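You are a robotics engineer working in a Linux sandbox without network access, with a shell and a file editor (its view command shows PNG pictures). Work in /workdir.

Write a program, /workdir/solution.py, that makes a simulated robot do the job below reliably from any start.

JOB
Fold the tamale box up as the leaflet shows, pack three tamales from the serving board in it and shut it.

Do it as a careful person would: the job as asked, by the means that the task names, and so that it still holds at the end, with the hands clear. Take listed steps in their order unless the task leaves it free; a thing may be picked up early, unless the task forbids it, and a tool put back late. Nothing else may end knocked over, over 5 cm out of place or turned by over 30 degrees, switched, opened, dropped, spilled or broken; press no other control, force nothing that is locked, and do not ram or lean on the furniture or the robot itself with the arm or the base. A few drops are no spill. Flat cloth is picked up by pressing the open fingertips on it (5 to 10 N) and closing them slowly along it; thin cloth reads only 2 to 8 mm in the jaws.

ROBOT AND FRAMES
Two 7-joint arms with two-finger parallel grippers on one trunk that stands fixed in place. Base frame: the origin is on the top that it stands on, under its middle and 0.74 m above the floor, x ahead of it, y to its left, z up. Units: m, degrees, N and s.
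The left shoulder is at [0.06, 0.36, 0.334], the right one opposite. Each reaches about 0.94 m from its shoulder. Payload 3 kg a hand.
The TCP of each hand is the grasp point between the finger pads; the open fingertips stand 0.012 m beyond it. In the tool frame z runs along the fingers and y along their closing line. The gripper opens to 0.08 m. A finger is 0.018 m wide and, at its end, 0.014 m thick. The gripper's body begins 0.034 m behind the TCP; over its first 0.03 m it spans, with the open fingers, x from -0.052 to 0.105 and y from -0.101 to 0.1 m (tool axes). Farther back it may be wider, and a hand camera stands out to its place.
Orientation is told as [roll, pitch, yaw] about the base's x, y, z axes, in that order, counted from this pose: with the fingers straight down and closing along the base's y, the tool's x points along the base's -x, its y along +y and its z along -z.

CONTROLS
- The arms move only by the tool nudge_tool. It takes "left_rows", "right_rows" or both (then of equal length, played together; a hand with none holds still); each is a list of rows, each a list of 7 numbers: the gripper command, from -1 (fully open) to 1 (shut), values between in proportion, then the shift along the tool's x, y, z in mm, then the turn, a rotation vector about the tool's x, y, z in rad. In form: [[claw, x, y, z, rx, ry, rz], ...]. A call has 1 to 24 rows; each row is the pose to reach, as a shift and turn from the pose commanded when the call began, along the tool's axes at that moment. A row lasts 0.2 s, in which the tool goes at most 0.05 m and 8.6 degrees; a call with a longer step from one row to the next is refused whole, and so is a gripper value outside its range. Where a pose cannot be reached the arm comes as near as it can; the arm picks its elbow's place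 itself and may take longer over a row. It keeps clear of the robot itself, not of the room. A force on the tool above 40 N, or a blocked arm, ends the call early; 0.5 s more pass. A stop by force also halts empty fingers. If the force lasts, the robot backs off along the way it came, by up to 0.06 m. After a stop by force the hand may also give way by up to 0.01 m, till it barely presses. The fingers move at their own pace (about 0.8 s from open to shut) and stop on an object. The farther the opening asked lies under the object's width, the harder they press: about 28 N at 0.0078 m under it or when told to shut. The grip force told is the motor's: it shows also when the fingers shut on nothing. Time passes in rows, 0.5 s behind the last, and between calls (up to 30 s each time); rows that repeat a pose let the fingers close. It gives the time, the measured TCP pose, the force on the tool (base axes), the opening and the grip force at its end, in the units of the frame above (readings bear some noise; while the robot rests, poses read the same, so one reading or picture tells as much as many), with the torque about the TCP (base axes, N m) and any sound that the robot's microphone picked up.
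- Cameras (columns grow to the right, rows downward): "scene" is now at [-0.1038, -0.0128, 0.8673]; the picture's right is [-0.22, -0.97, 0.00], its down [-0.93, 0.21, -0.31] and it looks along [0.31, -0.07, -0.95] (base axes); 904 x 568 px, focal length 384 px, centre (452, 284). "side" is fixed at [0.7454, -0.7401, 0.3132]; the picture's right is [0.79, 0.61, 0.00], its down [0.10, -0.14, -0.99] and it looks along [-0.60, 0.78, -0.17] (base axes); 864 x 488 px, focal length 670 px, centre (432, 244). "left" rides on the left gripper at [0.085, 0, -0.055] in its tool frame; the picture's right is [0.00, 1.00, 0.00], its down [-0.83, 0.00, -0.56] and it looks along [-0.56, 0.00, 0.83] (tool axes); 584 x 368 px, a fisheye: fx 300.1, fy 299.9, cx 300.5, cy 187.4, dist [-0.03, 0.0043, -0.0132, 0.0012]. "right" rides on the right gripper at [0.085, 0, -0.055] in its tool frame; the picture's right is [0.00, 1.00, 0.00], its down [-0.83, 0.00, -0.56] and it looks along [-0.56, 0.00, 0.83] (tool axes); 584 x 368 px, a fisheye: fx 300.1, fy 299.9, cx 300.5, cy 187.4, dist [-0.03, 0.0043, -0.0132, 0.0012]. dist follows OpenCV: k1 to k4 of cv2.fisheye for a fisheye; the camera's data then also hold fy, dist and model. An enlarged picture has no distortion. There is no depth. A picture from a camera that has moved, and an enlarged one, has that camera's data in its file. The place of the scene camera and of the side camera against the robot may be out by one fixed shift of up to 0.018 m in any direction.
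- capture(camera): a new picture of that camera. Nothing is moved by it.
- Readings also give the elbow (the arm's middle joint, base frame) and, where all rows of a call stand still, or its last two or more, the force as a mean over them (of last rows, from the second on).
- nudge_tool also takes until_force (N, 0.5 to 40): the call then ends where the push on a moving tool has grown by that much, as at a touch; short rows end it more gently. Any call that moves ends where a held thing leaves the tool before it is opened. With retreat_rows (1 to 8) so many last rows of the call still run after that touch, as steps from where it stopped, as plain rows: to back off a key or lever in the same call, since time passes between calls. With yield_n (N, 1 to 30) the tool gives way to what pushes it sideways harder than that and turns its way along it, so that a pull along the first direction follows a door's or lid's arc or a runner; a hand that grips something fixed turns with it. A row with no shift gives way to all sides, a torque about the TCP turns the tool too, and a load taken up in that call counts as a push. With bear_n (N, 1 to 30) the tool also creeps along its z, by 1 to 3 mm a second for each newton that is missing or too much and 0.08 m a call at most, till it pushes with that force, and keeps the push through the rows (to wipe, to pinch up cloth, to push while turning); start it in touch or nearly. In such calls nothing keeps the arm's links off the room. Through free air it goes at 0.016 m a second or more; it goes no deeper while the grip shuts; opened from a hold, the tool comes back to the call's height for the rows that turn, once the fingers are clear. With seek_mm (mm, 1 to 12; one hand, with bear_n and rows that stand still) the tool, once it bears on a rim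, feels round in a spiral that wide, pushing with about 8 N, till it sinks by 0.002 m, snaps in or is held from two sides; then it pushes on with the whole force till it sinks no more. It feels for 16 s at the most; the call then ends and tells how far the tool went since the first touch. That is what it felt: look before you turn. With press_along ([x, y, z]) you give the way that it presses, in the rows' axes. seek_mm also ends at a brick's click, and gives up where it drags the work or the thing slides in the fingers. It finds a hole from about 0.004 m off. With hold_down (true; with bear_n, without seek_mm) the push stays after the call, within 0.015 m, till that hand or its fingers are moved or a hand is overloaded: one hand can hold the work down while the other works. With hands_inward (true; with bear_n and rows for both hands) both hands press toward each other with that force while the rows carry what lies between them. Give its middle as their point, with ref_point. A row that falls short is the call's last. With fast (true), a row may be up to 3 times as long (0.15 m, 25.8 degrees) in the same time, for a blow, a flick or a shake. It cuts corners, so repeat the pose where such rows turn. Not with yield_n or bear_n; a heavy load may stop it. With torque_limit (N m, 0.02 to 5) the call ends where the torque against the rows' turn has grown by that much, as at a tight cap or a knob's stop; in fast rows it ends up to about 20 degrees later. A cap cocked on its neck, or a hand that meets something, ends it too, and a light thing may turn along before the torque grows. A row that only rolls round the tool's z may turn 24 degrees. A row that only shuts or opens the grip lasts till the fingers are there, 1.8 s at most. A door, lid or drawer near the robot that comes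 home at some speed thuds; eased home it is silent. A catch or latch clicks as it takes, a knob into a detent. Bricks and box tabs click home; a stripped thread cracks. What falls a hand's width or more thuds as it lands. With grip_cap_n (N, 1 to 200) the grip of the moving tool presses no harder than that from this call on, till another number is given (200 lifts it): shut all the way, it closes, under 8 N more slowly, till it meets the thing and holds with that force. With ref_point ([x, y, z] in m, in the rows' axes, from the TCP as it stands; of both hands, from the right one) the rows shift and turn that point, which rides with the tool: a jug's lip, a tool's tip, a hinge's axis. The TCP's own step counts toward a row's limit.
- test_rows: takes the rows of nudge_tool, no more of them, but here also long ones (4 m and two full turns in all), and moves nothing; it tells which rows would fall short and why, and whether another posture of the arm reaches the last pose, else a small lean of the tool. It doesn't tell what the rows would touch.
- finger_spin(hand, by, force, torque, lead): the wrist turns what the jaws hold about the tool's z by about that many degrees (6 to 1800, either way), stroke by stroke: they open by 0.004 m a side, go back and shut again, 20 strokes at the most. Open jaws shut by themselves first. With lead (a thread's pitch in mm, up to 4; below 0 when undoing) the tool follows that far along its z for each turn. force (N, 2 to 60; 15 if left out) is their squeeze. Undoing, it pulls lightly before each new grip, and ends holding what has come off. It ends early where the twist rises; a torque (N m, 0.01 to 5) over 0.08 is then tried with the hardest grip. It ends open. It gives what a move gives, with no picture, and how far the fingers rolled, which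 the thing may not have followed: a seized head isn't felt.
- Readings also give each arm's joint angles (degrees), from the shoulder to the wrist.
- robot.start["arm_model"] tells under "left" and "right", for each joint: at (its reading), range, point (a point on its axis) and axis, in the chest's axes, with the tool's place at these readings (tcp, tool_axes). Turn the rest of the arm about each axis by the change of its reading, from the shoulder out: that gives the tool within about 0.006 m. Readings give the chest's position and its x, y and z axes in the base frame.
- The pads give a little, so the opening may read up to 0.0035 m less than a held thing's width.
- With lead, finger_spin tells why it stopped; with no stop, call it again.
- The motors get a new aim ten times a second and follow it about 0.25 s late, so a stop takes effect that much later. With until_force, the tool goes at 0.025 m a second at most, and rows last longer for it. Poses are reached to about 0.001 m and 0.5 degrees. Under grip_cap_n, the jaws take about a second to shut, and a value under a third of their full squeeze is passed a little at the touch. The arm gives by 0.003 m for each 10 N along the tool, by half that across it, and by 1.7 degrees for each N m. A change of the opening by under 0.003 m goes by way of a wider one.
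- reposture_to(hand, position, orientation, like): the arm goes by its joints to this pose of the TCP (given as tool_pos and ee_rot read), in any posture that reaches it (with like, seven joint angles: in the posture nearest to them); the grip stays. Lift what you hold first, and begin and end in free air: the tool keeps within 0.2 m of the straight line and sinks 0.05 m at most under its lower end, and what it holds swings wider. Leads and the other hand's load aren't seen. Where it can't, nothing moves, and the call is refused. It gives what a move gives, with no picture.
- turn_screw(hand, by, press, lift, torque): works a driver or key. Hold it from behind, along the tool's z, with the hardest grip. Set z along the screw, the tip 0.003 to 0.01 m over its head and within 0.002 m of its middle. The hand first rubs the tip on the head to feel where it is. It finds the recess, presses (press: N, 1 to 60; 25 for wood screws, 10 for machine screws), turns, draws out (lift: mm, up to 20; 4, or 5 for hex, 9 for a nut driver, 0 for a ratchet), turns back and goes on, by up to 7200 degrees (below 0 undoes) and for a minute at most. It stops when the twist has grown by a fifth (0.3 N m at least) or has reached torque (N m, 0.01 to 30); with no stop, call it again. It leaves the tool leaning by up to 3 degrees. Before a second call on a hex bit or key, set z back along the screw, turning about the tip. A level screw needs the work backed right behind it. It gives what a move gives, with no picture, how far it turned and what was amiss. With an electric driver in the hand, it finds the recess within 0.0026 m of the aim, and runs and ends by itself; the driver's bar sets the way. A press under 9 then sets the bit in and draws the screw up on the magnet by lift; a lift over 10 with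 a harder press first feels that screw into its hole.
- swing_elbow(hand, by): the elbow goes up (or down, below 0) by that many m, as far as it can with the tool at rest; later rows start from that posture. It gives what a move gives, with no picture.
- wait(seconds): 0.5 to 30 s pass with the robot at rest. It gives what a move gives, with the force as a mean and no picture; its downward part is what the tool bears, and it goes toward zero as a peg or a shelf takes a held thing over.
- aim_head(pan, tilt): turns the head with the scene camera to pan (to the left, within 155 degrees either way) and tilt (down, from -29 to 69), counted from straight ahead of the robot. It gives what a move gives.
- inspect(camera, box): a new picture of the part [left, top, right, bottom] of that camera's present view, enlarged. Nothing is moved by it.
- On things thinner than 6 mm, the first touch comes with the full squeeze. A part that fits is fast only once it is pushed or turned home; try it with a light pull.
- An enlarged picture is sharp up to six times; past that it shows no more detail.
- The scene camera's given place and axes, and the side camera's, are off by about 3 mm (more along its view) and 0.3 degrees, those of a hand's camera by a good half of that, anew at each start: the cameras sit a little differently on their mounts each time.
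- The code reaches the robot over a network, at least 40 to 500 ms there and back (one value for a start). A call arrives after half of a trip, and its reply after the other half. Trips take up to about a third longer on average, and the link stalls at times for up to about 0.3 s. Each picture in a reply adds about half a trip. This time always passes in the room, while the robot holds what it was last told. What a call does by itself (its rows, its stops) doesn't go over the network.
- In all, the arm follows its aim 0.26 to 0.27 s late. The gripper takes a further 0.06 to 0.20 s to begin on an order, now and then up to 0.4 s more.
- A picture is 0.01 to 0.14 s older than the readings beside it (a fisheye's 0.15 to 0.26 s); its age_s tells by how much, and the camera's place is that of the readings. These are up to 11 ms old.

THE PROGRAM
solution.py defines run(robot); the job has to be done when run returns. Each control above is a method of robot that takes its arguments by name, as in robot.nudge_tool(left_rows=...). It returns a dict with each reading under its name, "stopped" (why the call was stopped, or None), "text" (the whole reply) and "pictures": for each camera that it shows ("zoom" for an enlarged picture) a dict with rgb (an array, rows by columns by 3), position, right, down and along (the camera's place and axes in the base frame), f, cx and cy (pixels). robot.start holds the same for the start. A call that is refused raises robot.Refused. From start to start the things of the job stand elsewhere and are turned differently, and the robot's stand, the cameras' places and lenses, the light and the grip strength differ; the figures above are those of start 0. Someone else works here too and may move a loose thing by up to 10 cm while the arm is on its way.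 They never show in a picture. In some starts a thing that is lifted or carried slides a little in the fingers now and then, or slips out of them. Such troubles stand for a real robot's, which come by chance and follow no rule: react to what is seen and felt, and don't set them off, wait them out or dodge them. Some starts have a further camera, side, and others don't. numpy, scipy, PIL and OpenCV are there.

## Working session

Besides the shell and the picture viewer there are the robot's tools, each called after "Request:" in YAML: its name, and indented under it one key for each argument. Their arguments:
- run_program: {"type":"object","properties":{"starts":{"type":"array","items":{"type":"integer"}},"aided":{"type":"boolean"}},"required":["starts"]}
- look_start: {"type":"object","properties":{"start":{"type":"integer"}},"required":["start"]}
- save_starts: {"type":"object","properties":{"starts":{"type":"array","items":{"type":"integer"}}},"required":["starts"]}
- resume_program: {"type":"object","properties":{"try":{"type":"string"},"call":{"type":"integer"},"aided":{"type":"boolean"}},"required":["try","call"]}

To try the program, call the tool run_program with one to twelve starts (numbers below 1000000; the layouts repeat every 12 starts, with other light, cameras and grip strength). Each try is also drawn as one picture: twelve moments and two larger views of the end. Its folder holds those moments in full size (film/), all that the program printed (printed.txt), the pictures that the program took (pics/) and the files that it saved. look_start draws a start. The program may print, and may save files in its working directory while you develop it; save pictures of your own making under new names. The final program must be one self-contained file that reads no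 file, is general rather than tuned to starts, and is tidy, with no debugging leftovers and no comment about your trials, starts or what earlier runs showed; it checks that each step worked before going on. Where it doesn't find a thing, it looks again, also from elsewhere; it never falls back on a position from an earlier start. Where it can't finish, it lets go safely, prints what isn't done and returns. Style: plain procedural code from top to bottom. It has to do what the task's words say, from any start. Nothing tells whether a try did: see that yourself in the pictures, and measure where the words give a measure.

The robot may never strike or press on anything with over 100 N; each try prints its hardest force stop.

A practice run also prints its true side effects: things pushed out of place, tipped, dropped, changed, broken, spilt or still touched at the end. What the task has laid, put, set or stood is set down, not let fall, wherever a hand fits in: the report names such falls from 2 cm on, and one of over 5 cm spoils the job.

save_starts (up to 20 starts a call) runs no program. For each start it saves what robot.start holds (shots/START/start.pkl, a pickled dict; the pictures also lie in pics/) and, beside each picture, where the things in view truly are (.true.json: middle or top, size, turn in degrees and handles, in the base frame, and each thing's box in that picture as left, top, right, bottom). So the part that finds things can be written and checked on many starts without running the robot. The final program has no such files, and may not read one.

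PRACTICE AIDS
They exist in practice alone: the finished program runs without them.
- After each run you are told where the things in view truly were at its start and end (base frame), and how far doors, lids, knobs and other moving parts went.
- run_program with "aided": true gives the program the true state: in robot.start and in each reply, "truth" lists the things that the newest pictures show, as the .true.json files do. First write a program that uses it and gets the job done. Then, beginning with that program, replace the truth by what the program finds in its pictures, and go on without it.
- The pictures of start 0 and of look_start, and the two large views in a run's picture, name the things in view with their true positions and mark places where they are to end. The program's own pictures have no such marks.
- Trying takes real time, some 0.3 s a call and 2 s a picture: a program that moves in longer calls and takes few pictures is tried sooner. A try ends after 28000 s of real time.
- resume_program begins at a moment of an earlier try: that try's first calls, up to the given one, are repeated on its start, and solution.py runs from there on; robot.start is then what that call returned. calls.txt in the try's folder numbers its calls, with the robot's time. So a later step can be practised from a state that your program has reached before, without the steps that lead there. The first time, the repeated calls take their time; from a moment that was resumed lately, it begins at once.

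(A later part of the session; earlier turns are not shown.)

```bash
cd /workdir && cat mk.sh && ./mk.sh final && wc -l solution.py && sed -n 1,420p solution.py
```

```text
#!/bin/sh
# mk.sh final | dev | resume RUN STEP [count]
cd /workdir; cat p/[a-e]_*.py > /tmp/final.py
if [ "$1" = final ]; then cp /tmp/final.py solution.py; else cat /tmp/final.py p/z_spy.py > solution.py; fi
if [ "$1" = resume ]; then sed -i "s/^RESUME = None/RESUME = ('$2', '$3', ${4:-99})/" solution.py
python3 - "$2" "$3" <<'P'
import pickle,sys
t=[s for s in pickle.load(open(f'/workdir/runs/{sys.argv[1]}/states.pkl','rb')) if s[0]==sys.argv[2]][0][1]
L=[l.split() for l in open(f'/workdir/runs/{sys.argv[1]}/calls.txt')]
print('call',[l for l in L if float(l[1])<=t+0.051][-1],t)
P
fi
python3 -c "import ast;ast.parse(open('/workdir/solution.py').read())"; wc -l /tmp/final.py
1552 /tmp/final.py
1552 solution.py
"""Folds the mailer box, packs three tamales in it and shuts it.

Lengths are in mm, angles in degrees. The work frame is the base frame, mirrored if need be so that the
blank's lid points to +y. Hand 'L' is the one on the lid's side, hand 'F' the one on the front wall's side.
The box frame has its origin under the middle of the box's floor, y toward the lid and x toward the far wall.
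A pose is a pair (place of the TCP, tool axes); in a path it may have a gripper command as a third item.
"""
import itertools
import re
from contextlib import suppress
from types import SimpleNamespace

import cv2
import numpy as np
from scipy.optimize import least_squares
from scipy.spatial.transform import Rotation

X, Y, Z = np.eye(3)
DOWN = np.diag([-1.0, 1.0, -1.0])
OPEN, SHUT = -1.0, 1.0
POSE = ('x', 'y', 'yaw', 'up', 'pitch')
ASIDE = {'L': (335, 190, 270, -20, 15), 'F': (335, -230, 190, 30, 12)}

# poses of the box at which both arms can reach the work
FRONT_PLACE = 227, 132, 16
WINGS_PLACE = 176, -22, -3
LID_PRESENTED = 340, -310, 20, 110, 42
PACKING_PLACE = 245, -42, -2
OVER_BOARD = 80

# angles of the back wall and the lid at which the two can come to rest
LID_STATES = (30, 0), (35, 40), (35, 80), (87, 48), (88, 92)

S = SimpleNamespace()


class Trouble(Exception):
    """A step went wrong and may be tried again."""


class Unfinished(Exception):
    """The job cannot go on."""


# ---------------------------------------------------------------- geometry

def rot(axis, degrees):
    return Rotation.from_rotvec(np.asarray(axis, float) * np.radians(degrees)).as_matrix()


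def cs(degrees):
    return np.cos(np.radians(degrees)), np.sin(np.radians(degrees))


def unit(v):
    return v / np.maximum(np.linalg.norm(v, axis=-1, keepdims=True), 1e-9)


def dot(a, b):
    return np.sum(a * b, axis=-1)


def shares(count):
    return np.arange(1, count + 1) / count


def claw(width):
    return float(np.clip(1 - width / 40, -1, 1))


def box_frame(box):
    return rot(Z, box['yaw']) @ rot(X, box['pitch']), np.array([box['x'], box['y'], box['up']])


def box_pose():
    return np.array([S.box[key] for key in POSE])


def place(values):
    """Notes the box's pose; height and pitch are zero unless given."""
    S.box.update(zip(POSE, (*values, 0, 0)))


def pose(x, y, z, yaw=0, lean_x=0, lean_y=0):
    """The pose with the fingertips at a point and the wrist leaning toward +x and +y."""
    R = rot(Y, lean_x) @ rot(X, -lean_y) @ rot(Z, yaw) @ DOWN
    return np.array([x, y, z]) - 12 * R[:, 2], R


def at(*args):
    """As pose, in the box frame."""
    p, R = pose(*args)
    B, origin = box_frame(S.box)
    return B @ p + origin, B @ R


def against(point, normals, *hand):
    """The pose whose shut, rounded fingertips touch the planes through a point of the box frame."""
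    R = pose(0, 0, 0, *hand)[1]
    point = np.array(point, float)
    for normal in normals:
        v = -R.T @ normal
        point = point + normal * (5.5 * abs(v[0]) + 14 * abs(v[1]) - 3.5 * v[2] + 3.5 * np.hypot(v[0], v[2]))
    return at(*point, *hand)


def shifted(p, x=0, y=0, z=0):
    return p[0] + rot(Z, S.box['yaw']) @ [x, y, z], p[1]


def tip(p):
    """Where the fingertips of a pose are in the box frame."""
    B, origin = box_frame(S.box)
    return B.T @ (p[0] + 12 * p[1][:, 2] - origin)


# ---------------------------------------------------------------- readings and moves

def set_mirror(sign):
    S.mirror = sign
    S.M = np.diag([1.0, sign, 1.0])
    S.arm = dict(zip('LF', ('left', 'right')[::sign]))
    S.aim = {hand: measured(hand) for hand in 'LF'}
    S.grip = {hand: claw(opening(hand)) for hand in 'LF'}


def reading(hand, name):
    return S.last[f'{S.arm[hand]}_{name}']


def opening(hand):
    return 1000 * reading(hand, 'opening')


def measured(hand):
    R = Rotation.from_euler('xyz', reading(hand, 'ee_rot'), degrees=True).as_matrix()
    return 1000 * S.M @ reading(hand, 'tool_pos'), S.M @ R @ DOWN @ S.M


def force(hand):
    """The force on a tool, along the box's axes."""
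    value = S.last.get(f'{S.arm[hand]}_mean force', reading(hand, 'wrist_force'))
    return rot(Z, -S.box['yaw']) @ S.M @ value


def turn_between(a, b):
    return Rotation.from_matrix(a[1].T @ b[1]).as_rotvec()


def cut_rows(paths, step, turn):
    """Paths of equal length cut into rows, each {hand: (place, axes, gripper command)}."""
    rows = []
    now = {hand: (*S.aim[hand], S.grip[hand]) for hand in paths}
    for goals in zip(*paths.values()):
        goals = {hand: (*goal, now[hand][2])[:3] for hand, goal in zip(paths, goals)}
        ways = {hand: (goals[hand][0] - now[hand][0], turn_between(now[hand], goals[hand])) for hand in paths}
        count = max(max(np.linalg.norm(d) / step, np.degrees(np.linalg.norm(w)) / turn) for d, w in ways.values())
        for t in shares(max(1, int(np.ceil(count - 1e-6)))):
            rows.append({hand: (now[hand][0] + t * d, now[hand][1] @ Rotation.from_rotvec(t * w).as_matrix(),
                                goals[hand][2]) for hand, (d, w) in ways.items()})
        now = goals
    return rows


def tool_row(base, goal):
    shift = S.M @ base[1].T @ (goal[0] - base[0])
    return [float(v) for v in (goal[2], *shift, *(S.mirror * S.M @ turn_between(base, goal)))]


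def play(rows, **options):
    """Plays rows. After a stop it returns those that are left."""
    for part in np.array_split(np.arange(len(rows)), -(-len(rows) // 24)):
        tables = {f'{S.arm[hand]}_rows': [tool_row(S.aim[hand], rows[i][hand]) for i in part] for hand in rows[0]}
        S.last = S.robot.nudge_tool(**tables, **options)
        S.clicks += S.last.get('heard', '').count('click')
        if S.last['stopped']:
            where = re.search(r'row (\d+)', S.last['stopped'])
            done = min(int(where.group(1)), len(part)) if where else len(part)
            left = rows[part[0] + max(0, done - (1 if 'held thing' in S.last['stopped'] else 3)):]
            S.aim = {hand: measured(hand) for hand in 'LF'}
            S.grip.update({hand: goal[2] for hand, goal in left[0].items()})
            return left
        for hand, (p, R, grip) in rows[part[-1]].items():
            short = any('out of reach' in key and key.startswith(S.arm[hand]) for key in S.last)
            S.aim[hand] = measured(hand) if short else (p, R)
            S.grip[hand] = grip
            if np.linalg.norm(S.aim[hand][0] - p) > 15:
                raise Trouble('a pose is out of reach')
    return []


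def move(step=40, turn=8, settle=0, may_stop=False, L=None, F=None, **options):
    """Moves one hand or both along paths, by at most step and turn a row. After a stop it goes on slowly."""
    paths = {hand: path for hand, path in (('L', L), ('F', F)) if path}
    before = {hand: (*S.aim[hand], S.grip[hand]) for hand in 'LF'}
    rows = cut_rows(paths, step, turn)
    rows += rows[-1:] * settle
    patience = 12
    while True:
        rows = play(rows, **options)
        if S.hold and opening(S.hold['hand']) < (1 if S.hold['thing'] == 'box' else 28):
            thing, S.hold = S.hold['thing'], None
            raise Trouble(f'the {thing} slipped out of the fingers')
        if not rows or may_stop or 'until_force' in options:
            return
        harmless = 'held thing' in S.last['stopped']
        patience -= 1 if harmless else 3 if step <= 10 else 6
        if patience <= 0:
            raise Trouble('a hand is blocked')
        rows = [{**before, **row} for row in rows]
        start = cut_rows({hand: [rows[0][hand]] for hand in 'LF'}, *((step, turn) if harmless else (2, 2)))
        rows = start + rows[1:] + rows[-1:]


def move_one(hand, path, **options):
    move(**{hand: path}, **options)


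def grip(hand, command, settle=0, **options):
    move_one(hand, [(*S.aim[hand], command)], settle=settle, **options)


def chain(hand, angles):
    """Tool place, tool axes and a point on each joint's axis at these joint angles."""
    model = S.robot.start['arm_model']['left' if hand == 'L' else 'right']
    R, t, joints = np.eye(3), np.array([0, 0, 334.0]), []
    for point, axis, change in zip(1000 * np.array(model['point']), model['axis'], angles - np.array(model['at'])):
        joints.append(R @ point + t)
        R = R @ rot(unit(np.array(axis)), change)
        t = joints[-1] - R @ point
    return 1000 * R @ model['tcp'] + t, R @ np.array(model['tool_axes']).T, joints


def joints_for(hand, goal, elbow):
    """Joint angles for a pose, with the elbow swung away from the mast by the angle given."""
    side = 1 if hand == 'L' else -1
    p, R = goal[:2]

    def miss(angles):
        a, B, joints = chain(hand, angles)
        line, arm = unit(joints[5] - joints[1]), joints[3] - joints[1]
        swing = np.degrees(np.arctan2(side * arm @ np.cross(Z, line), arm @ (Z - line * line[2])))
        return np.r_[a - p, 200 * Rotation.from_matrix(B @ R.T).as_rotvec(), swing - elbow]

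    azimuth = np.degrees(np.arctan2(360 - side * p[1], p[0] - 60))
    yaw = (side * np.degrees(np.arctan2(-R[1, 0], -R[0, 0])) + 250) % 360 - 250
    guess = [azimuth - 2 * elbow, 15 + abs(elbow) / 2, 2 * elbow, 150, -elbow, 30, azimuth + yaw + elbow]
    q = least_squares(miss, guess, xtol=1e-5, max_nfev=60).x
    twin = np.r_[q[0] % 360 - 180, -q[1], q[2] % 360 - 180, q[3:]]
    return min(q, twin, key=lambda v: (np.abs(v[[0, 2]]).max() > 162, v[1] < 0))


def go(hand, goal, elbow):
    """Goes through free air to a pose in a chosen posture, by rows first where the joints' way is refused."""
    p, R = goal[:2]
    request = dict(hand=S.arm[hand], position=list(S.M @ p / 1000), like=list(joints_for(hand, goal, elbow)),
                   orientation=list(Rotation.from_matrix(S.M @ R @ S.M @ DOWN).as_euler('xyz', degrees=True)))
    for _ in range(2):
        try:
            S.last = S.robot.reposture_to(**request)
        except S.robot.Refused:
            move_one(hand, [(p, R)], step=25, turn=6, settle=1)
            continue
        if S.last['stopped']:
            S.aim = {h: measured(h) for h in 'LF'}
            raise Trouble('an arm met something on its way')
        S.aim[hand] = p, R
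        return


def aside(hand):
    go(hand, pose(*ASIDE[hand]), 30)


def lift(hand, height):
    """Lifts a hand, gently at first."""
    move_one(hand, [shifted(S.aim[hand], z=z) for z in (2.5, 5, 7.5, 10, 14, 20, height)], step=20)


# ---------------------------------------------------------------- the box as hinged panels, 3 mm thick

def symmetric(points):
    return points + [(-x, y) for x, y in points[::-1]]


def flipped(points, sign_x, sign_y=1):
    return [(sign_x * x, sign_y * y) for x, y in points]


SIDE = [(86.5, -70.7), (139.2, -70.7), (139.2, 70.7), (86.5, 70.7)]
EAR = [(89.2, 70.7), (137.4, 70.7), (137.4, 110.3), (127.3, 130.3), (89.2, 130.3)]
WING = [(82, 133.4), (90, 135.9), (99.5, 141.1), (109.6, 152.6), (117.7, 165.1), (126.5, 182.4), (126.5, 241.1),
        (82, 258.4)]
# name: (the panel it hangs on, the point of its crease nearest to the origin, its outline in the flat blank)
PANELS = {
    'floor': (None, None, symmetric([(86.5, -74), (86.5, 74)])),
    'far': ('floor', (86.5, 0), SIDE),
    'near': ('floor', (-86.5, 0), flipped(SIDE, -1)),
    'far_front_ear': ('far', (0, -70.7), flipped(EAR, 1, -1)),
    'near_front_ear': ('near', (0, -70.7), flipped(EAR, -1, -1)),
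    'far_back_ear': ('far', (0, 70.7), EAR),
    'near_back_ear': ('near', (0, 70.7), flipped(EAR, -1)),
    'front': ('floor', (0, -74), symmetric([(86.5, -127.1), (86.5, -74)])),
    'rim': ('front', (0, -127.1), symmetric([(83, -133.9), (83, -127.1)])),
    'inner': ('rim', (0, -133.9), symmetric([(81.1, -184.4), (82.9, -133.9)])),
    'back': ('floor', (0, 74), symmetric([(86.5, 74), (86.5, 127)])),
    'lid': ('back', (0, 127), symmetric([(82.4, 127), (82.4, 265.2)])),
    'far_wing': ('lid', (82, 0), WING),
    'near_wing': ('lid', (-82, 0), flipped(WING, -1)),
    'flap': ('lid', (0, 265.2), symmetric([(76.5, 265.2), (65.5, 309.4)])),
}


def build_model():
    """The panels' bounding planes, and marks along the borders of their faces with the normals and panel of each."""
    planes = np.tile([0, 0, 1.0, -3], (len(PANELS), 10, 1))
    planes[:, 1] = 0, 0, -1, 0
    marks = []
    for k, (_, _, outline) in enumerate(PANELS.values()):
        corners = np.c_[outline, np.zeros(len(outline))]
        for j, (a, b) in enumerate(zip(corners, np.roll(corners, 1, 0))):
            normal = unit(np.cross(b - a, Z))
            normal *= np.sign(normal @ (a - corners.mean(0)))
            planes[k, j + 2] = *normal, -normal @ a
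            count = max(1, int(np.linalg.norm(b - a) / 5))
            for x, y, _ in a + np.outer(shares(count) - 0.5 / count, b - a):
                on_tab = y < -184 and 27 < abs(x) < 68
                marks += [(x, y, z, *normal, 0, 0, z / 1.5 - 1, k) for z in (0, 3) if not on_tab]
    marks = np.array(marks)
    beyond = np.c_[marks[:, :2] + 0.8 * marks[:, 3:5], np.full(len(marks), 1.5), np.ones(len(marks))]
    is_cut = ((planes @ beyond.T).max(1) > 0).all(0)
    return planes, marks[:, :3], marks[:, 3:6], marks[:, 6:9], marks[:, 9].astype(int), is_cut


PLANES, MARKS, EDGE_NORMALS, FACE_NORMALS, OWNER, IS_CUT = build_model()


def frames(box):
    """The rotations and shifts that take the panels from the flat blank to their places."""
    found = {'floor': box_frame(box)}
    for name, (parent, crease, _) in list(PANELS.items())[1:]:
        R, t = found[parent]
        pivot = np.array([*crease, 1.5])
        turn = rot(unit(np.cross(pivot, Z)), box[name])
        found[name] = R @ turn, t + R @ (pivot - turn @ pivot)
    return [np.array(values) for values in zip(*found.values())]


def turned(R, vectors):
    return np.einsum('nij,nj->ni', R[OWNER], vectors)


def placed(panels):
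    return turned(panels[0], MARKS) + panels[1][OWNER]


def hanging_on(name):
    """The numbers of a panel and of all that hang on it."""
    children = [child for child, (parent, _, _) in PANELS.items() if parent == name]
    return [list(PANELS).index(name)] + [k for child in children for k in hanging_on(child)]


def first_hit(panels, eye, points):
    """Where the rays from an eye through points first meet the card: 1 is at the point, inf is never."""
    R, t = panels
    normals = np.einsum('kij,kpj->kpi', R, PLANES[..., :3])
    height = dot(normals, (eye - t)[:, None]) + PLANES[..., 3]
    rate = normals @ (points - eye).T
    crossing = -height[..., None] / np.where(np.abs(rate) < 1e-9, 1e-9, rate)
    enter, leave = np.where(rate < 0, crossing, 0).max(1), np.where(rate >= 0, crossing, np.inf).min(1)
    return np.where(enter < leave, enter, np.inf).min(0)


# ---------------------------------------------------------------- pictures

MAST = [((22, 0, 0), (22, 0, 25), 52), ((5, 0, 140), (62, 0, 140), 31), ((15, 0, 20), (15, 0, 140), 25),
        ((10, 0, 140), (-110, 0, 600), 22)]


def robot_capsules(camera):
    """Capsules (end, end, radius) round the parts of the robot that can hide something from a camera."""
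    parts = list(MAST)
    for hand in 'LF':
        joints = chain(hand, np.array(reading(hand, 'joint angles')))[2]
        p, R = measured(hand)
        half = opening(hand) / 2
        parts += [(joints[1] * [1, 1, 0] - 30 * X, joints[1], 95), (joints[1], joints[3], 90)]
        parts += [(p + R @ [0, s * (half + 7), 5], p + R @ [0, s * (half + 20), -35], 17) for s in (-1, 1)]
        if hand != camera:
            parts += [(joints[3], joints[5], 95), (joints[5], p - 150 * R[:, 2], 62),
                      (p + R @ [0, -75, -70], p + R @ [0, 75, -70], 44),
                      (p + R @ [-35, 0, -65], p + R @ [85, 0, -65], 28)]
    return parts


def hidden(view, points):
    distance = np.linalg.norm(points - view.eye, axis=-1)
    ray = (points - view.eye) / distance[..., None]
    covered = np.zeros(distance.shape, bool)
    for a, b, radius in view.capsules:
        a, b = a - view.eye, np.subtract(b, a)
        along = ray @ b
        near = a + np.clip(((ray @ a) * along - a @ b) / np.maximum(b @ b - along ** 2, 1e-6), 0, 1)[..., None] * b
        covered |= np.linalg.norm(near - np.clip(dot(near, ray), 0, distance)[..., None] * ray, axis=-1) < radius
    return covered


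def correct(view):
    """Sets a view's eye and axes from the picture's data and what is known of its camera's seat."""
    error, data = S.seats[view.camera], view.data
    view.eye = 1000 * S.M @ data['position'] + view.mount @ error[:3]
    view.axes = rot(view.mount @ error[3:], 1) @ S.M @ np.array([data['right'], data['down'], data['along']]).T


def make_view(camera, data):
    """A picture with three layers: light, redness, and tint (1 on card, 0 on grey things and on the board)."""
    r, g, b = np.log(cv2.GaussianBlur(data['rgb'].astype(np.float32), (0, 0), 0.7) + 4).transpose(2, 0, 1)
    warm, red, lit = r - b, cv2.GaussianBlur(r + b - 2 * g, (0, 0), 1), g >= min(np.log(35), np.median(g))
    grey = lit & (np.abs(warm - np.percentile(warm[lit], 25)) < 0.04)
    warm, red = warm - np.median(warm[grey]), red - np.median(red[grey])
```

```bash
cd /workdir && sed -n 420,800p solution.py
```

```text
    warm, red = warm - np.median(warm[grey]), red - np.median(red[grey])
    view = SimpleNamespace(camera=camera, data=data, capsules=robot_capsules(camera), light=g, red=red,
                           mount=np.eye(3) if camera == 'S' else measured(camera)[1],
                           tint=np.clip((warm - 8 * np.maximum(red - 0.01, 0)) / 0.39, 0, 1.3))
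    correct(view)
    return view


def pixels(view, points):
    d, data = (points - view.eye) @ view.axes, view.data
    if data.get('model') == 'fisheye':
        off = np.hypot(d[..., 0], d[..., 1]) + 1e-9
        angle = np.arctan2(off, d[..., 2])
        scale = np.where(angle < 1.05, angle * np.polyval([*data['dist'][::-1], 1], angle ** 2), 1e3) / off
    else:
        scale = 1 / np.maximum(d[..., 2], 1e-3)
    return d[..., :2] * scale[..., None] * [data['f'], data.get('fy', data['f'])] + [data['cx'], data['cy']]


def sample(view, layer, points):
    """A layer's values at a table of points; nan outside the picture."""
    if not points.size:
        return np.zeros(points.shape[:2])
    uv = np.clip(pixels(view, points), -9, 9999).astype(np.float32)
    return cv2.remap(layer, uv[..., 0], uv[..., 1], cv2.INTER_LINEAR, borderValue=np.nan)


def look(camera):
    """A new view from a hand's camera, or the whole view of the scene camera ('S')."""
    name = S.arm.get(camera, 'scene')
    return make_view(camera, S.robot.capture(camera=name)['pictures'][name])


def close_look(point=None):
    """An enlarged view from the scene camera, of the box unless a point is given."""
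    if point is None:
        marks = placed(frames(S.box))
        point = (marks.min(0) + marks.max(0)) / 2
    size = np.array(S.scene.data['rgb'].shape[1::-1])
    half = np.minimum(S.scene.data['f'] * np.array([0.36, 0.252]), size / 2)
    middle = np.clip(pixels(S.scene, np.array(point, float)), half, size - half)
    reply = S.robot.inspect(camera='scene', box=[int(v) for v in (*(middle - half), *(middle + half))])
    return make_view('S', reply['pictures']['zoom'])


# ---------------------------------------------------------------- fitting the model to pictures

def silhouette(view, panels, margin, among=True):
    """The marks on the box's outline in a view: their numbers, their places and the way out from each."""
    points = placed(panels)
    ray = unit(points - view.eye)
    edge, face = turned(panels[0], EDGE_NORMALS), turned(panels[0], FACE_NORMALS)
    out = unit(np.cross(np.cross(edge, face), ray))
    out *= np.sign(dot(out, edge + face))[:, None]
    keep = np.flatnonzero(among & (dot(edge, ray) * dot(face, ray) < 0))
    for gap in (0.6, margin):
        keep = keep[np.isinf(first_hit(panels, view.eye, points[keep] + gap * out[keep]))]
    keep = keep[~hidden(view, points[keep])]
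    return keep, points[keep], out[keep]


def edge_offsets(view, points, out, span):
    """For each point: how far out the card's tint ends, how clearly (nan outside the picture) and how noisily."""
    pixel = np.linalg.norm(points - view.eye, axis=1) / view.data['f']
    step = np.maximum(0.5 * pixel, span / 16)
    ticks = np.outer(step, np.arange(-22, 23))
    line = points[:, None] + ticks[..., None] * out[:, None]
    side = np.cross(out, unit(points - view.eye))[:, None]
    tint = np.mean([sample(view, view.tint, line + s * side) for s in (-1.5, 0, 1.5)], axis=0)
    seen, tint = np.isfinite(tint).all(1), np.nan_to_num(tint)
    weights = enumerate((0.3, 0.3, 0.2, 0.12, 0.08), 1)
    drop = sum(weight * (tint[:, 5 - k:40 - k] - tint[:, 5 + k:40 + k]) for k, weight in weights)
    best = np.argmax((drop * np.exp(-0.5 * (ticks[:, 5:-5] / span) ** 2))[:, 1:-1], axis=1) + 1
    a, b, c = (drop[np.arange(len(best)), best + k] for k in (-1, 0, 1))
    offset = step * (best - 17 + np.clip(0.5 * (a - c) / np.minimum(a - 2 * b + c, -1e-6), -1, 1))
    return offset, np.where(seen, np.clip((b - 0.18) / 0.2, 0, 1), np.nan), np.hypot(0.4, 0.4 * pixel)


def fit(views, guess, spread, spans=(8, 5, 3, 2, 2), cameras=''):
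    """Fits the box's values named in spread (how far each may be off), and the seats of the cameras named.

    Returns the box, and the share of its outline in sight that the pictures confirm.
    """
    box = dict(guess)
    seats = [v for camera in cameras for v in [10 if camera == 'S' else 1.5] * 3 + [0.3 if camera == 'S' else 0.2] * 3]
    loose = np.array([*spread.values(), *seats], float)
    for span in spans:
        panels = frames(box)
        rates = np.stack([placed(frames({**box, k: box[k] + 0.1})) - placed(panels) for k in spread], axis=2) / 0.1
        rows = []
        for view in views:
            keep, points, out = silhouette(view, panels, span + 1)
            by_seat = -np.c_[out @ view.mount, np.radians(np.cross(points - view.eye, out)) @ view.mount]
            rows.append(np.column_stack([*edge_offsets(view, points, out, span), np.einsum('ni,nik->nk', out, rates[keep]),
                                         *(by_seat * (camera == view.camera) for camera in cameras)]))
        rows = np.vstack(rows)
        rows = rows[np.isfinite(rows[:, 1])]
        (offset, clear, noise), slopes = rows[:, :3].T, rows[:, 3:]
        moved = np.array([*(box[k] - guess[k] for k in spread), *(v for camera in cameras for v in S.seats[camera])])
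        change = np.zeros(len(loose))
        for _ in range(6):
            weight = 0.2 * clear / noise ** 2 / (1 + ((offset - slopes @ change) / (noise + span / 2.5)) ** 2) ** 2
            change = np.linalg.solve(slopes.T * weight @ slopes + np.diag(loose ** -2),
                                     slopes.T @ (weight * offset) - moved / loose ** 2)
        for k, value in zip(spread, change):
            box[k] += value
        for camera, value in zip(cameras, change[len(spread):].reshape(-1, 6)):
            S.seats[camera] = S.seats[camera] + value
        for view in views:
            correct(view)
    agree = (np.abs(offset - slopes @ change) < 1 + noise) & (clear > 0.5)
    return box, agree.sum() / max(len(agree), 50)


def level_grid(x, y, z, reach, cell):
    ticks = np.arange(-reach, reach + 1, cell, dtype=float)
    return np.stack(np.broadcast_arrays(x + ticks[None], y + ticks[:, None], z), axis=2)


def search(view, box, reach, turn):
    """The box shifted and turned to where its outline best covers the card-coloured part of a view from above."""
    cell, half = 4, 360
    grid = level_grid(box['x'], box['y'], 0, half + reach, cell)
    card = np.nan_to_num(np.clip((sample(view, view.tint, grid) - 0.55) / 0.2, -0.4, 1)) * ~hidden(view, grid)
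    found = []
    for yaw in box['yaw'] + np.arange(-turn, turn + 1, 3):
        points = placed(frames({**box, 'yaw': yaw}))
        shadow = view.eye + (points - view.eye) * view.eye[2] / (view.eye[2] - points[:, 2:])
        shadow = np.int32(16 * (shadow[:, :2] - [box['x'], box['y']] + half) / cell)
        shape = np.zeros((2 * half // cell + 1,) * 2, np.float32)
        for k in range(len(PANELS)):
            cv2.fillConvexPoly(shape, cv2.convexHull(shadow[OWNER == k]), 1, shift=4)
        shape = cv2.erode(shape, np.ones((2, 2)))
        shape = 2.5 * shape - 1.5 * cv2.dilate(shape, np.ones((11, 11)))
        _, score, _, (u, v) = cv2.minMaxLoc(cv2.matchTemplate(np.float32(card), shape, cv2.TM_CCORR))
        found.append((score, box['x'] + cell * u - reach, box['y'] + cell * v - reach, yaw))
    return {**box, **dict(zip(POSE, max(found)[1:]))}


def evidence(views, box, name):
    """How well a panel and those that hang on it match the pictures, by their outline and their cut edges."""
    panels = frames(box)
    moving = np.isin(OWNER, hanging_on(name))
    cut = moving & IS_CUT & (MARKS[:, 2] > 0)
    middles = (placed(panels) - 1.5 * turned(panels[0], FACE_NORMALS))[cut]
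    along = turned(panels[0], np.cross(EDGE_NORMALS, Z))[cut]
    total = 0
    for view in views:
        distance = np.linalg.norm(middles - view.eye, axis=1)
        across = np.cross(along, unit(middles - view.eye))
        shown = (first_hit(panels, view.eye, middles) > 1 - 7 / distance) & ~hidden(view, middles)
        light = sample(view, view.light, middles[:, None] + unit(across)[:, None] * np.linspace(-2.5, 2.5, 7)[:, None])
        total += np.nansum(shown * np.linalg.norm(across, axis=1) * (np.minimum(np.ptp(light, axis=1), 0.45) - 0.2))
        _, points, out = silhouette(view, panels, 4, moving)
        tint = np.minimum(sample(view, view.tint, points[:, None] + out[:, None] * np.array([[-3], [-1.5], [1.5], [3]])), 1)
        total += 0.4 * np.nansum(tint @ [0.5, 0.5, -0.5, -0.5] - 0.3)
    return total


def scan(views, box, **angles):
    """The box with some creases set to those of the given angles that the pictures bear out best."""
    choices = [{**box, **dict(zip(angles, values))} for values in itertools.product(*angles.values())]
    return max(choices, key=lambda choice: evidence(views, choice, next(iter(angles))))


def find_leaflet(views):
    """Middle (x, y) and yaw of the foot of the leaflet's face, or None if it does not stand ahead of the robot."""
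    t = np.linspace(0.04, 0.96, 12)
    border = np.r_[np.c_[np.linspace(-195, 195, 24), np.zeros(24)], np.c_[0 * t - 210, 297 * t], np.c_[0 * t + 210, 297 * t]]
    inward = np.repeat([[0, 1], [1, 0], [-1, 0]], [24, 12, 12], axis=0)
    face = np.array([Y, [0.451, 0, 0.893]])
    best = 360, 200, 0
    for counts, sizes, gap in (((24, 20, 15), (5, 8, 2), 6), ((5, 5, 5), (1.5, 3, 0.7), 3), ((4, 3, 4), (0.5, 1.5, 0.25), 1.8)):
        xs, ys, yaws = (value + size * np.arange(-n, n + 1) for value, n, size in zip(best, counts, sizes))
        spots = np.stack(np.meshgrid(xs, ys, [0]), axis=-1).reshape(-1, 1, 3)
        found = []
        for yaw in yaws:
            inner, outer = (spots + (border + s * gap * inward) @ face @ rot(Z, yaw).T for s in (1, -1))
            steps = [sample(view, view.light, inner) - sample(view, view.light, outer) for view in views]
            scores = np.nan_to_num(np.clip(steps, -0.1, 0.2)).mean((0, 2))
            found.append((scores.max(), *spots[np.argmax(scores), 0, :2], yaw))
        score, *best = max(found)
    return best if score > 0.038 else None


def yellow(view, points):
    return np.float32(np.nan_to_num(np.clip(-sample(view, view.red, points), 0.09, 0.22), nan=0.09))


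def find_tamales(view, x, y, reach):
    """Up to three tamales round a place, as (x, y, yaw): yellow bars, less red than what lies round them."""
    cell, half = 2, 70
    table = yellow(view, level_grid(x, y, 23, half + reach, cell))
    local = level_grid(0, 0, 0, half, cell)
    yaws, scores = np.arange(-90, 90, 3), []
    for yaw in yaws:
        across, along, _ = np.abs(local @ rot(Z, yaw)).transpose(2, 0, 1)
        distance = np.hypot(across, np.maximum(along - 35, 0))
        bar, ring = distance < 18, (distance >= 18) & (distance < 27)
        scores.append(cv2.matchTemplate(table, np.float32(bar / bar.sum() - ring / ring.sum()), cv2.TM_CCORR))
    best, spots = np.max(scores, axis=0), level_grid(x, y, 23, reach, cell)
    found = []
    while len(found) < 3 and best.max() > 0.04:
        v, u = np.unravel_index(np.argmax(best), best.shape)
        yaw = yaws[np.argmax([score[v, u] for score in scores])]
        found.append((*spots[v, u, :2], yaw))
        across, along, _ = np.abs((spots - spots[v, u]) @ rot(Z, yaw)).transpose(2, 0, 1)
        best[(across < 30) & (along < 85)] = 0
    return found


def fit_tamale(views, x, y, yaw):
    """Middle, yaw and tilt of the tamale near a place, and how clearly it shows so in the poorer of two views."""
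    inner = [(s, t, 0) for s in (-15, 0, 15) for t in np.linspace(-35, 35, 6)] + [(0, t, 0) for t in (-48, 48)] * 2
    outer = [(s, t, 0) for s in (-22, 22) for t in np.linspace(-35, 35, 6)] + [(0, t, 0) for t in (-58, 58)] * 2
    weights = np.r_[np.ones(len(inner)) / len(inner), -np.ones(len(outer)) / len(outer)]
    draw, middle, spread = np.random.default_rng(0), [x, y, 28, yaw, 0], np.diag([10, 10, 16, 14, 24]) ** 2
    for _ in range(14):
        poses = draw.multivariate_normal(middle, spread, 2000)
        axes = Rotation.from_euler('ZX', poses[:, 3:], degrees=True).as_matrix()
        points = poses[:, None, :3] + np.array(inner + outer) @ axes.transpose(0, 2, 1)
        scores = np.array([yellow(view, points) @ weights for view in views])
        best = np.argsort(scores.sum(0))[-120:]
        middle, spread = poses[best].mean(0), np.cov(poses[best].T)
    return middle, scores[:, best].mean(1).min()



# ---------------------------------------------------------------- keeping track of the box

def measure(views, guess, creases=(), off=15, **spread):
    """The box near a guess with the named creases at the angles seen, and the share of its outline confirmed."""
    def refined(box, *free):
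        return fit(views, box, dict(x=5, y=5, yaw=2, **spread, **dict.fromkeys(free, 3)), spans=(6, 3, 2, 2))

    box = fit(views, guess, dict(x=off, y=off, yaw=off / 3, **spread), spans=(off - 1, 0.6 * off, 5, 3))[0]
    for crease in creases:
        choices = box, scan(views, box, **{crease: np.arange(-20, 131, 3)})
        box = max((refined(choice, crease) for choice in choices), key=lambda result: result[1])[0]
    return refined(box, *creases)


def confirmed(views, box):
    """The share of a box's outline that the views confirm."""
    return fit(views, box, dict(x=0.5), spans=(3,))[1]


def find_box(views, creases=(), reach=120, turn=30):
    """As measure, searching round about in the first view if the box is not plainly where it was."""
    guesses = [{**S.box, 'back': back, 'lid': lid} for back, lid in LID_STATES] if 'lid' in creases else [S.box]
    found = [measure(views, guess, creases) for guess in guesses]
    if max(share for _, share in found) < 0.7:
        found += [measure(views, search(views[0], guess, reach, turn), creases) for guess in guesses]
    return max(found, key=lambda result: result[1])


def follow_slip(*creases):
    """Measures the held box, and how it now lies in the fingers."""
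    views = [close_look(), look('L'), look('F')]
    hold, wanted = S.hold, box_pose()
    if S.box['up'] < 20:
        box = measure(views, S.box, creases, 4)[0]
        return S.box.update({crease: box[crease] for crease in creases})
    guesses = [{**S.box, 'up': S.box['up'] - drop, 'pitch': S.box['pitch'] - droop}
               for drop, droop in ((0, 0), (10, 6), (10, -6), (20, 12), (26, 0))]
    box, share = max((measure(views, guess, creases, up=10, pitch=8) for guess in guesses), key=lambda result: result[1])
    if share < 0.3:
        raise Trouble('the box does not lie in the fingers as it should')
    S.box.update({crease: box[crease] for crease in creases})
    if abs(box['pitch'] - S.box['pitch']) > 3.5 or abs(box['up'] - S.box['up']) > 6:
        hold['lean_y'] += box['pitch'] - S.box['pitch']
        S.box = box
        _, hold['y'], height = tip(S.aim[hold['hand']])
        hold['r'] = min(height - 1.5, 52)
        carry(wanted)
    if hold['r'] > 42:
        raise Trouble('the box has slid to the tips of the fingers')


def locate(*creases):
    """Finds the box and the angles of the creases named. If it is not seen, it looks again from elsewhere."""
    if S.hold:
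        return follow_slip(*creases)
    box, share = find_box([close_look()], creases)
    if share < 0.5:
        clear_hands()
        box, share = find_box([look('S')], creases, 220, 45)
        box, share = measure([close_look(box_frame(box)[1])], box, creases)
    if share < 0.5:
        move(F=[pose(300, -60, 330, 90)], settle=1)
        box, share = find_box([look('F'), look('S')], creases, 220, 45)
        aside('F')
    if share < 0.4:
        raise Unfinished('the box is not to be seen')
    S.box = box


def has_moved(hand):
    """Looks once more from a hand that is about to touch the box, and notes the new place if it has moved."""
    views = [close_look(), look(hand)]
    box, share = find_box(views)
    if share < max(0.5, confirmed(views, S.box) + 0.2) or is_near(box['x'], box['y'], box['yaw'], 4, 2.5):
        return False
    S.box = box
    return True


def confirm_place(hand):
    if has_moved(hand):
        raise Trouble('the box is no longer where it was')


def is_near(x, y, yaw, distance, angle):
    return np.hypot(S.box['x'] - x, S.box['y'] - y) < distance and abs(S.box['yaw'] - yaw) < angle


def find_blank():
    """Finds the flat blank with the scene camera, and sets the work frame by the way that it lies."""
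    for pan in (None, 30, -30):
        if pan:
            S.last = S.robot.aim_head(pan=pan, tilt=69)
        set_mirror(1)
        S.scene = look('S')
        box = search(S.scene, {**dict.fromkeys((*POSE, *PANELS), 0.0), 'x': 200}, 280, 180)
        if abs(box['yaw']) > 90:
            set_mirror(-1)
            S.scene = make_view('S', S.scene.data)
            box.update(y=-box['y'], yaw=(360 - box['yaw']) % 360 - 180)
        S.box = box
        S.box, share = measure([close_look()], box)
        if share > 0.5:
            return
    raise Unfinished('the blank is not to be seen')


def look_around():
    """Views of the table from the scene camera and from four places of the hands."""
    views = [close_look(), look('L')]
    for goal in (pose(300, -150, 320, 90), pose(330, 20, 320, 170)):
        move(F=[goal], settle=1)
        views.append(look('F'))
    move(F=[pose(330, -260, 300, 30)])
    move(L=[pose(360, 60, 340, -170)], settle=1)
    views.append(look('L'))
    move(L=[pose(470, 380, 340, -60)], settle=1)
    return views


def calibrate(views):
    """Learns from views of the blank how the cameras sit. It tells whether all views agree."""
    seen = find_box(views[:1])[0]
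    box = fit(views[1:], seen, dict(x=30, y=30, yaw=5), spans=(25, 18, 12, 8, 5, 3))[0]
    S.seats['S'][:2] += [box['x'] - seen['x'], box['y'] - seen['y']]
    correct(views[0])
    S.box = fit(views, box, dict(x=20, y=20, yaw=5), spans=(6, 4, 3, 2, 2, 2), cameras='SLF')[0]
    return all(confirmed([view], S.box) > 0.5 for view in (views[0], views[3], views[4]))


def push_leaflet(x, y, yaw, distance):
    def finger(ahead, z):
        p, R = pose(ahead, 0, z, 0, -20)
        return rot(Z, yaw) @ p + [x, y, 0], rot(Z, yaw) @ R, OPEN

    move(F=[pose(300, 40, 260, 60), finger(-30, 110), finger(-20, 18)], step=25, settle=1)
    move(F=[finger(distance - 1, 18)], step=4, settle=2)
    move(F=[finger(distance - 25, 22), finger(distance - 40, 110), pose(300, 40, 240, 20)], step=25)
    move(F=[pose(330, -260, 300, 30)])


def survey():
    """Finds the blank, calibrates the cameras on it, and pushes the leaflet back a little if it is in the way."""
    move(**{hand: [(np.r_[S.aim[hand][0][:2], 345], S.aim[hand][1])] for hand in 'LF'})
    move(L=[pose(470, 380, 340, -60)], F=[pose(470, -380, 340, 60)], settle=1)
    find_blank()
    first = None
    for _ in range(5):
        S.seats = {camera: np.zeros(6) for camera in 'SLF'}
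        views = look_around()
        if not calibrate(views):
            continue
        leaflet = find_leaflet(views[:4])
```

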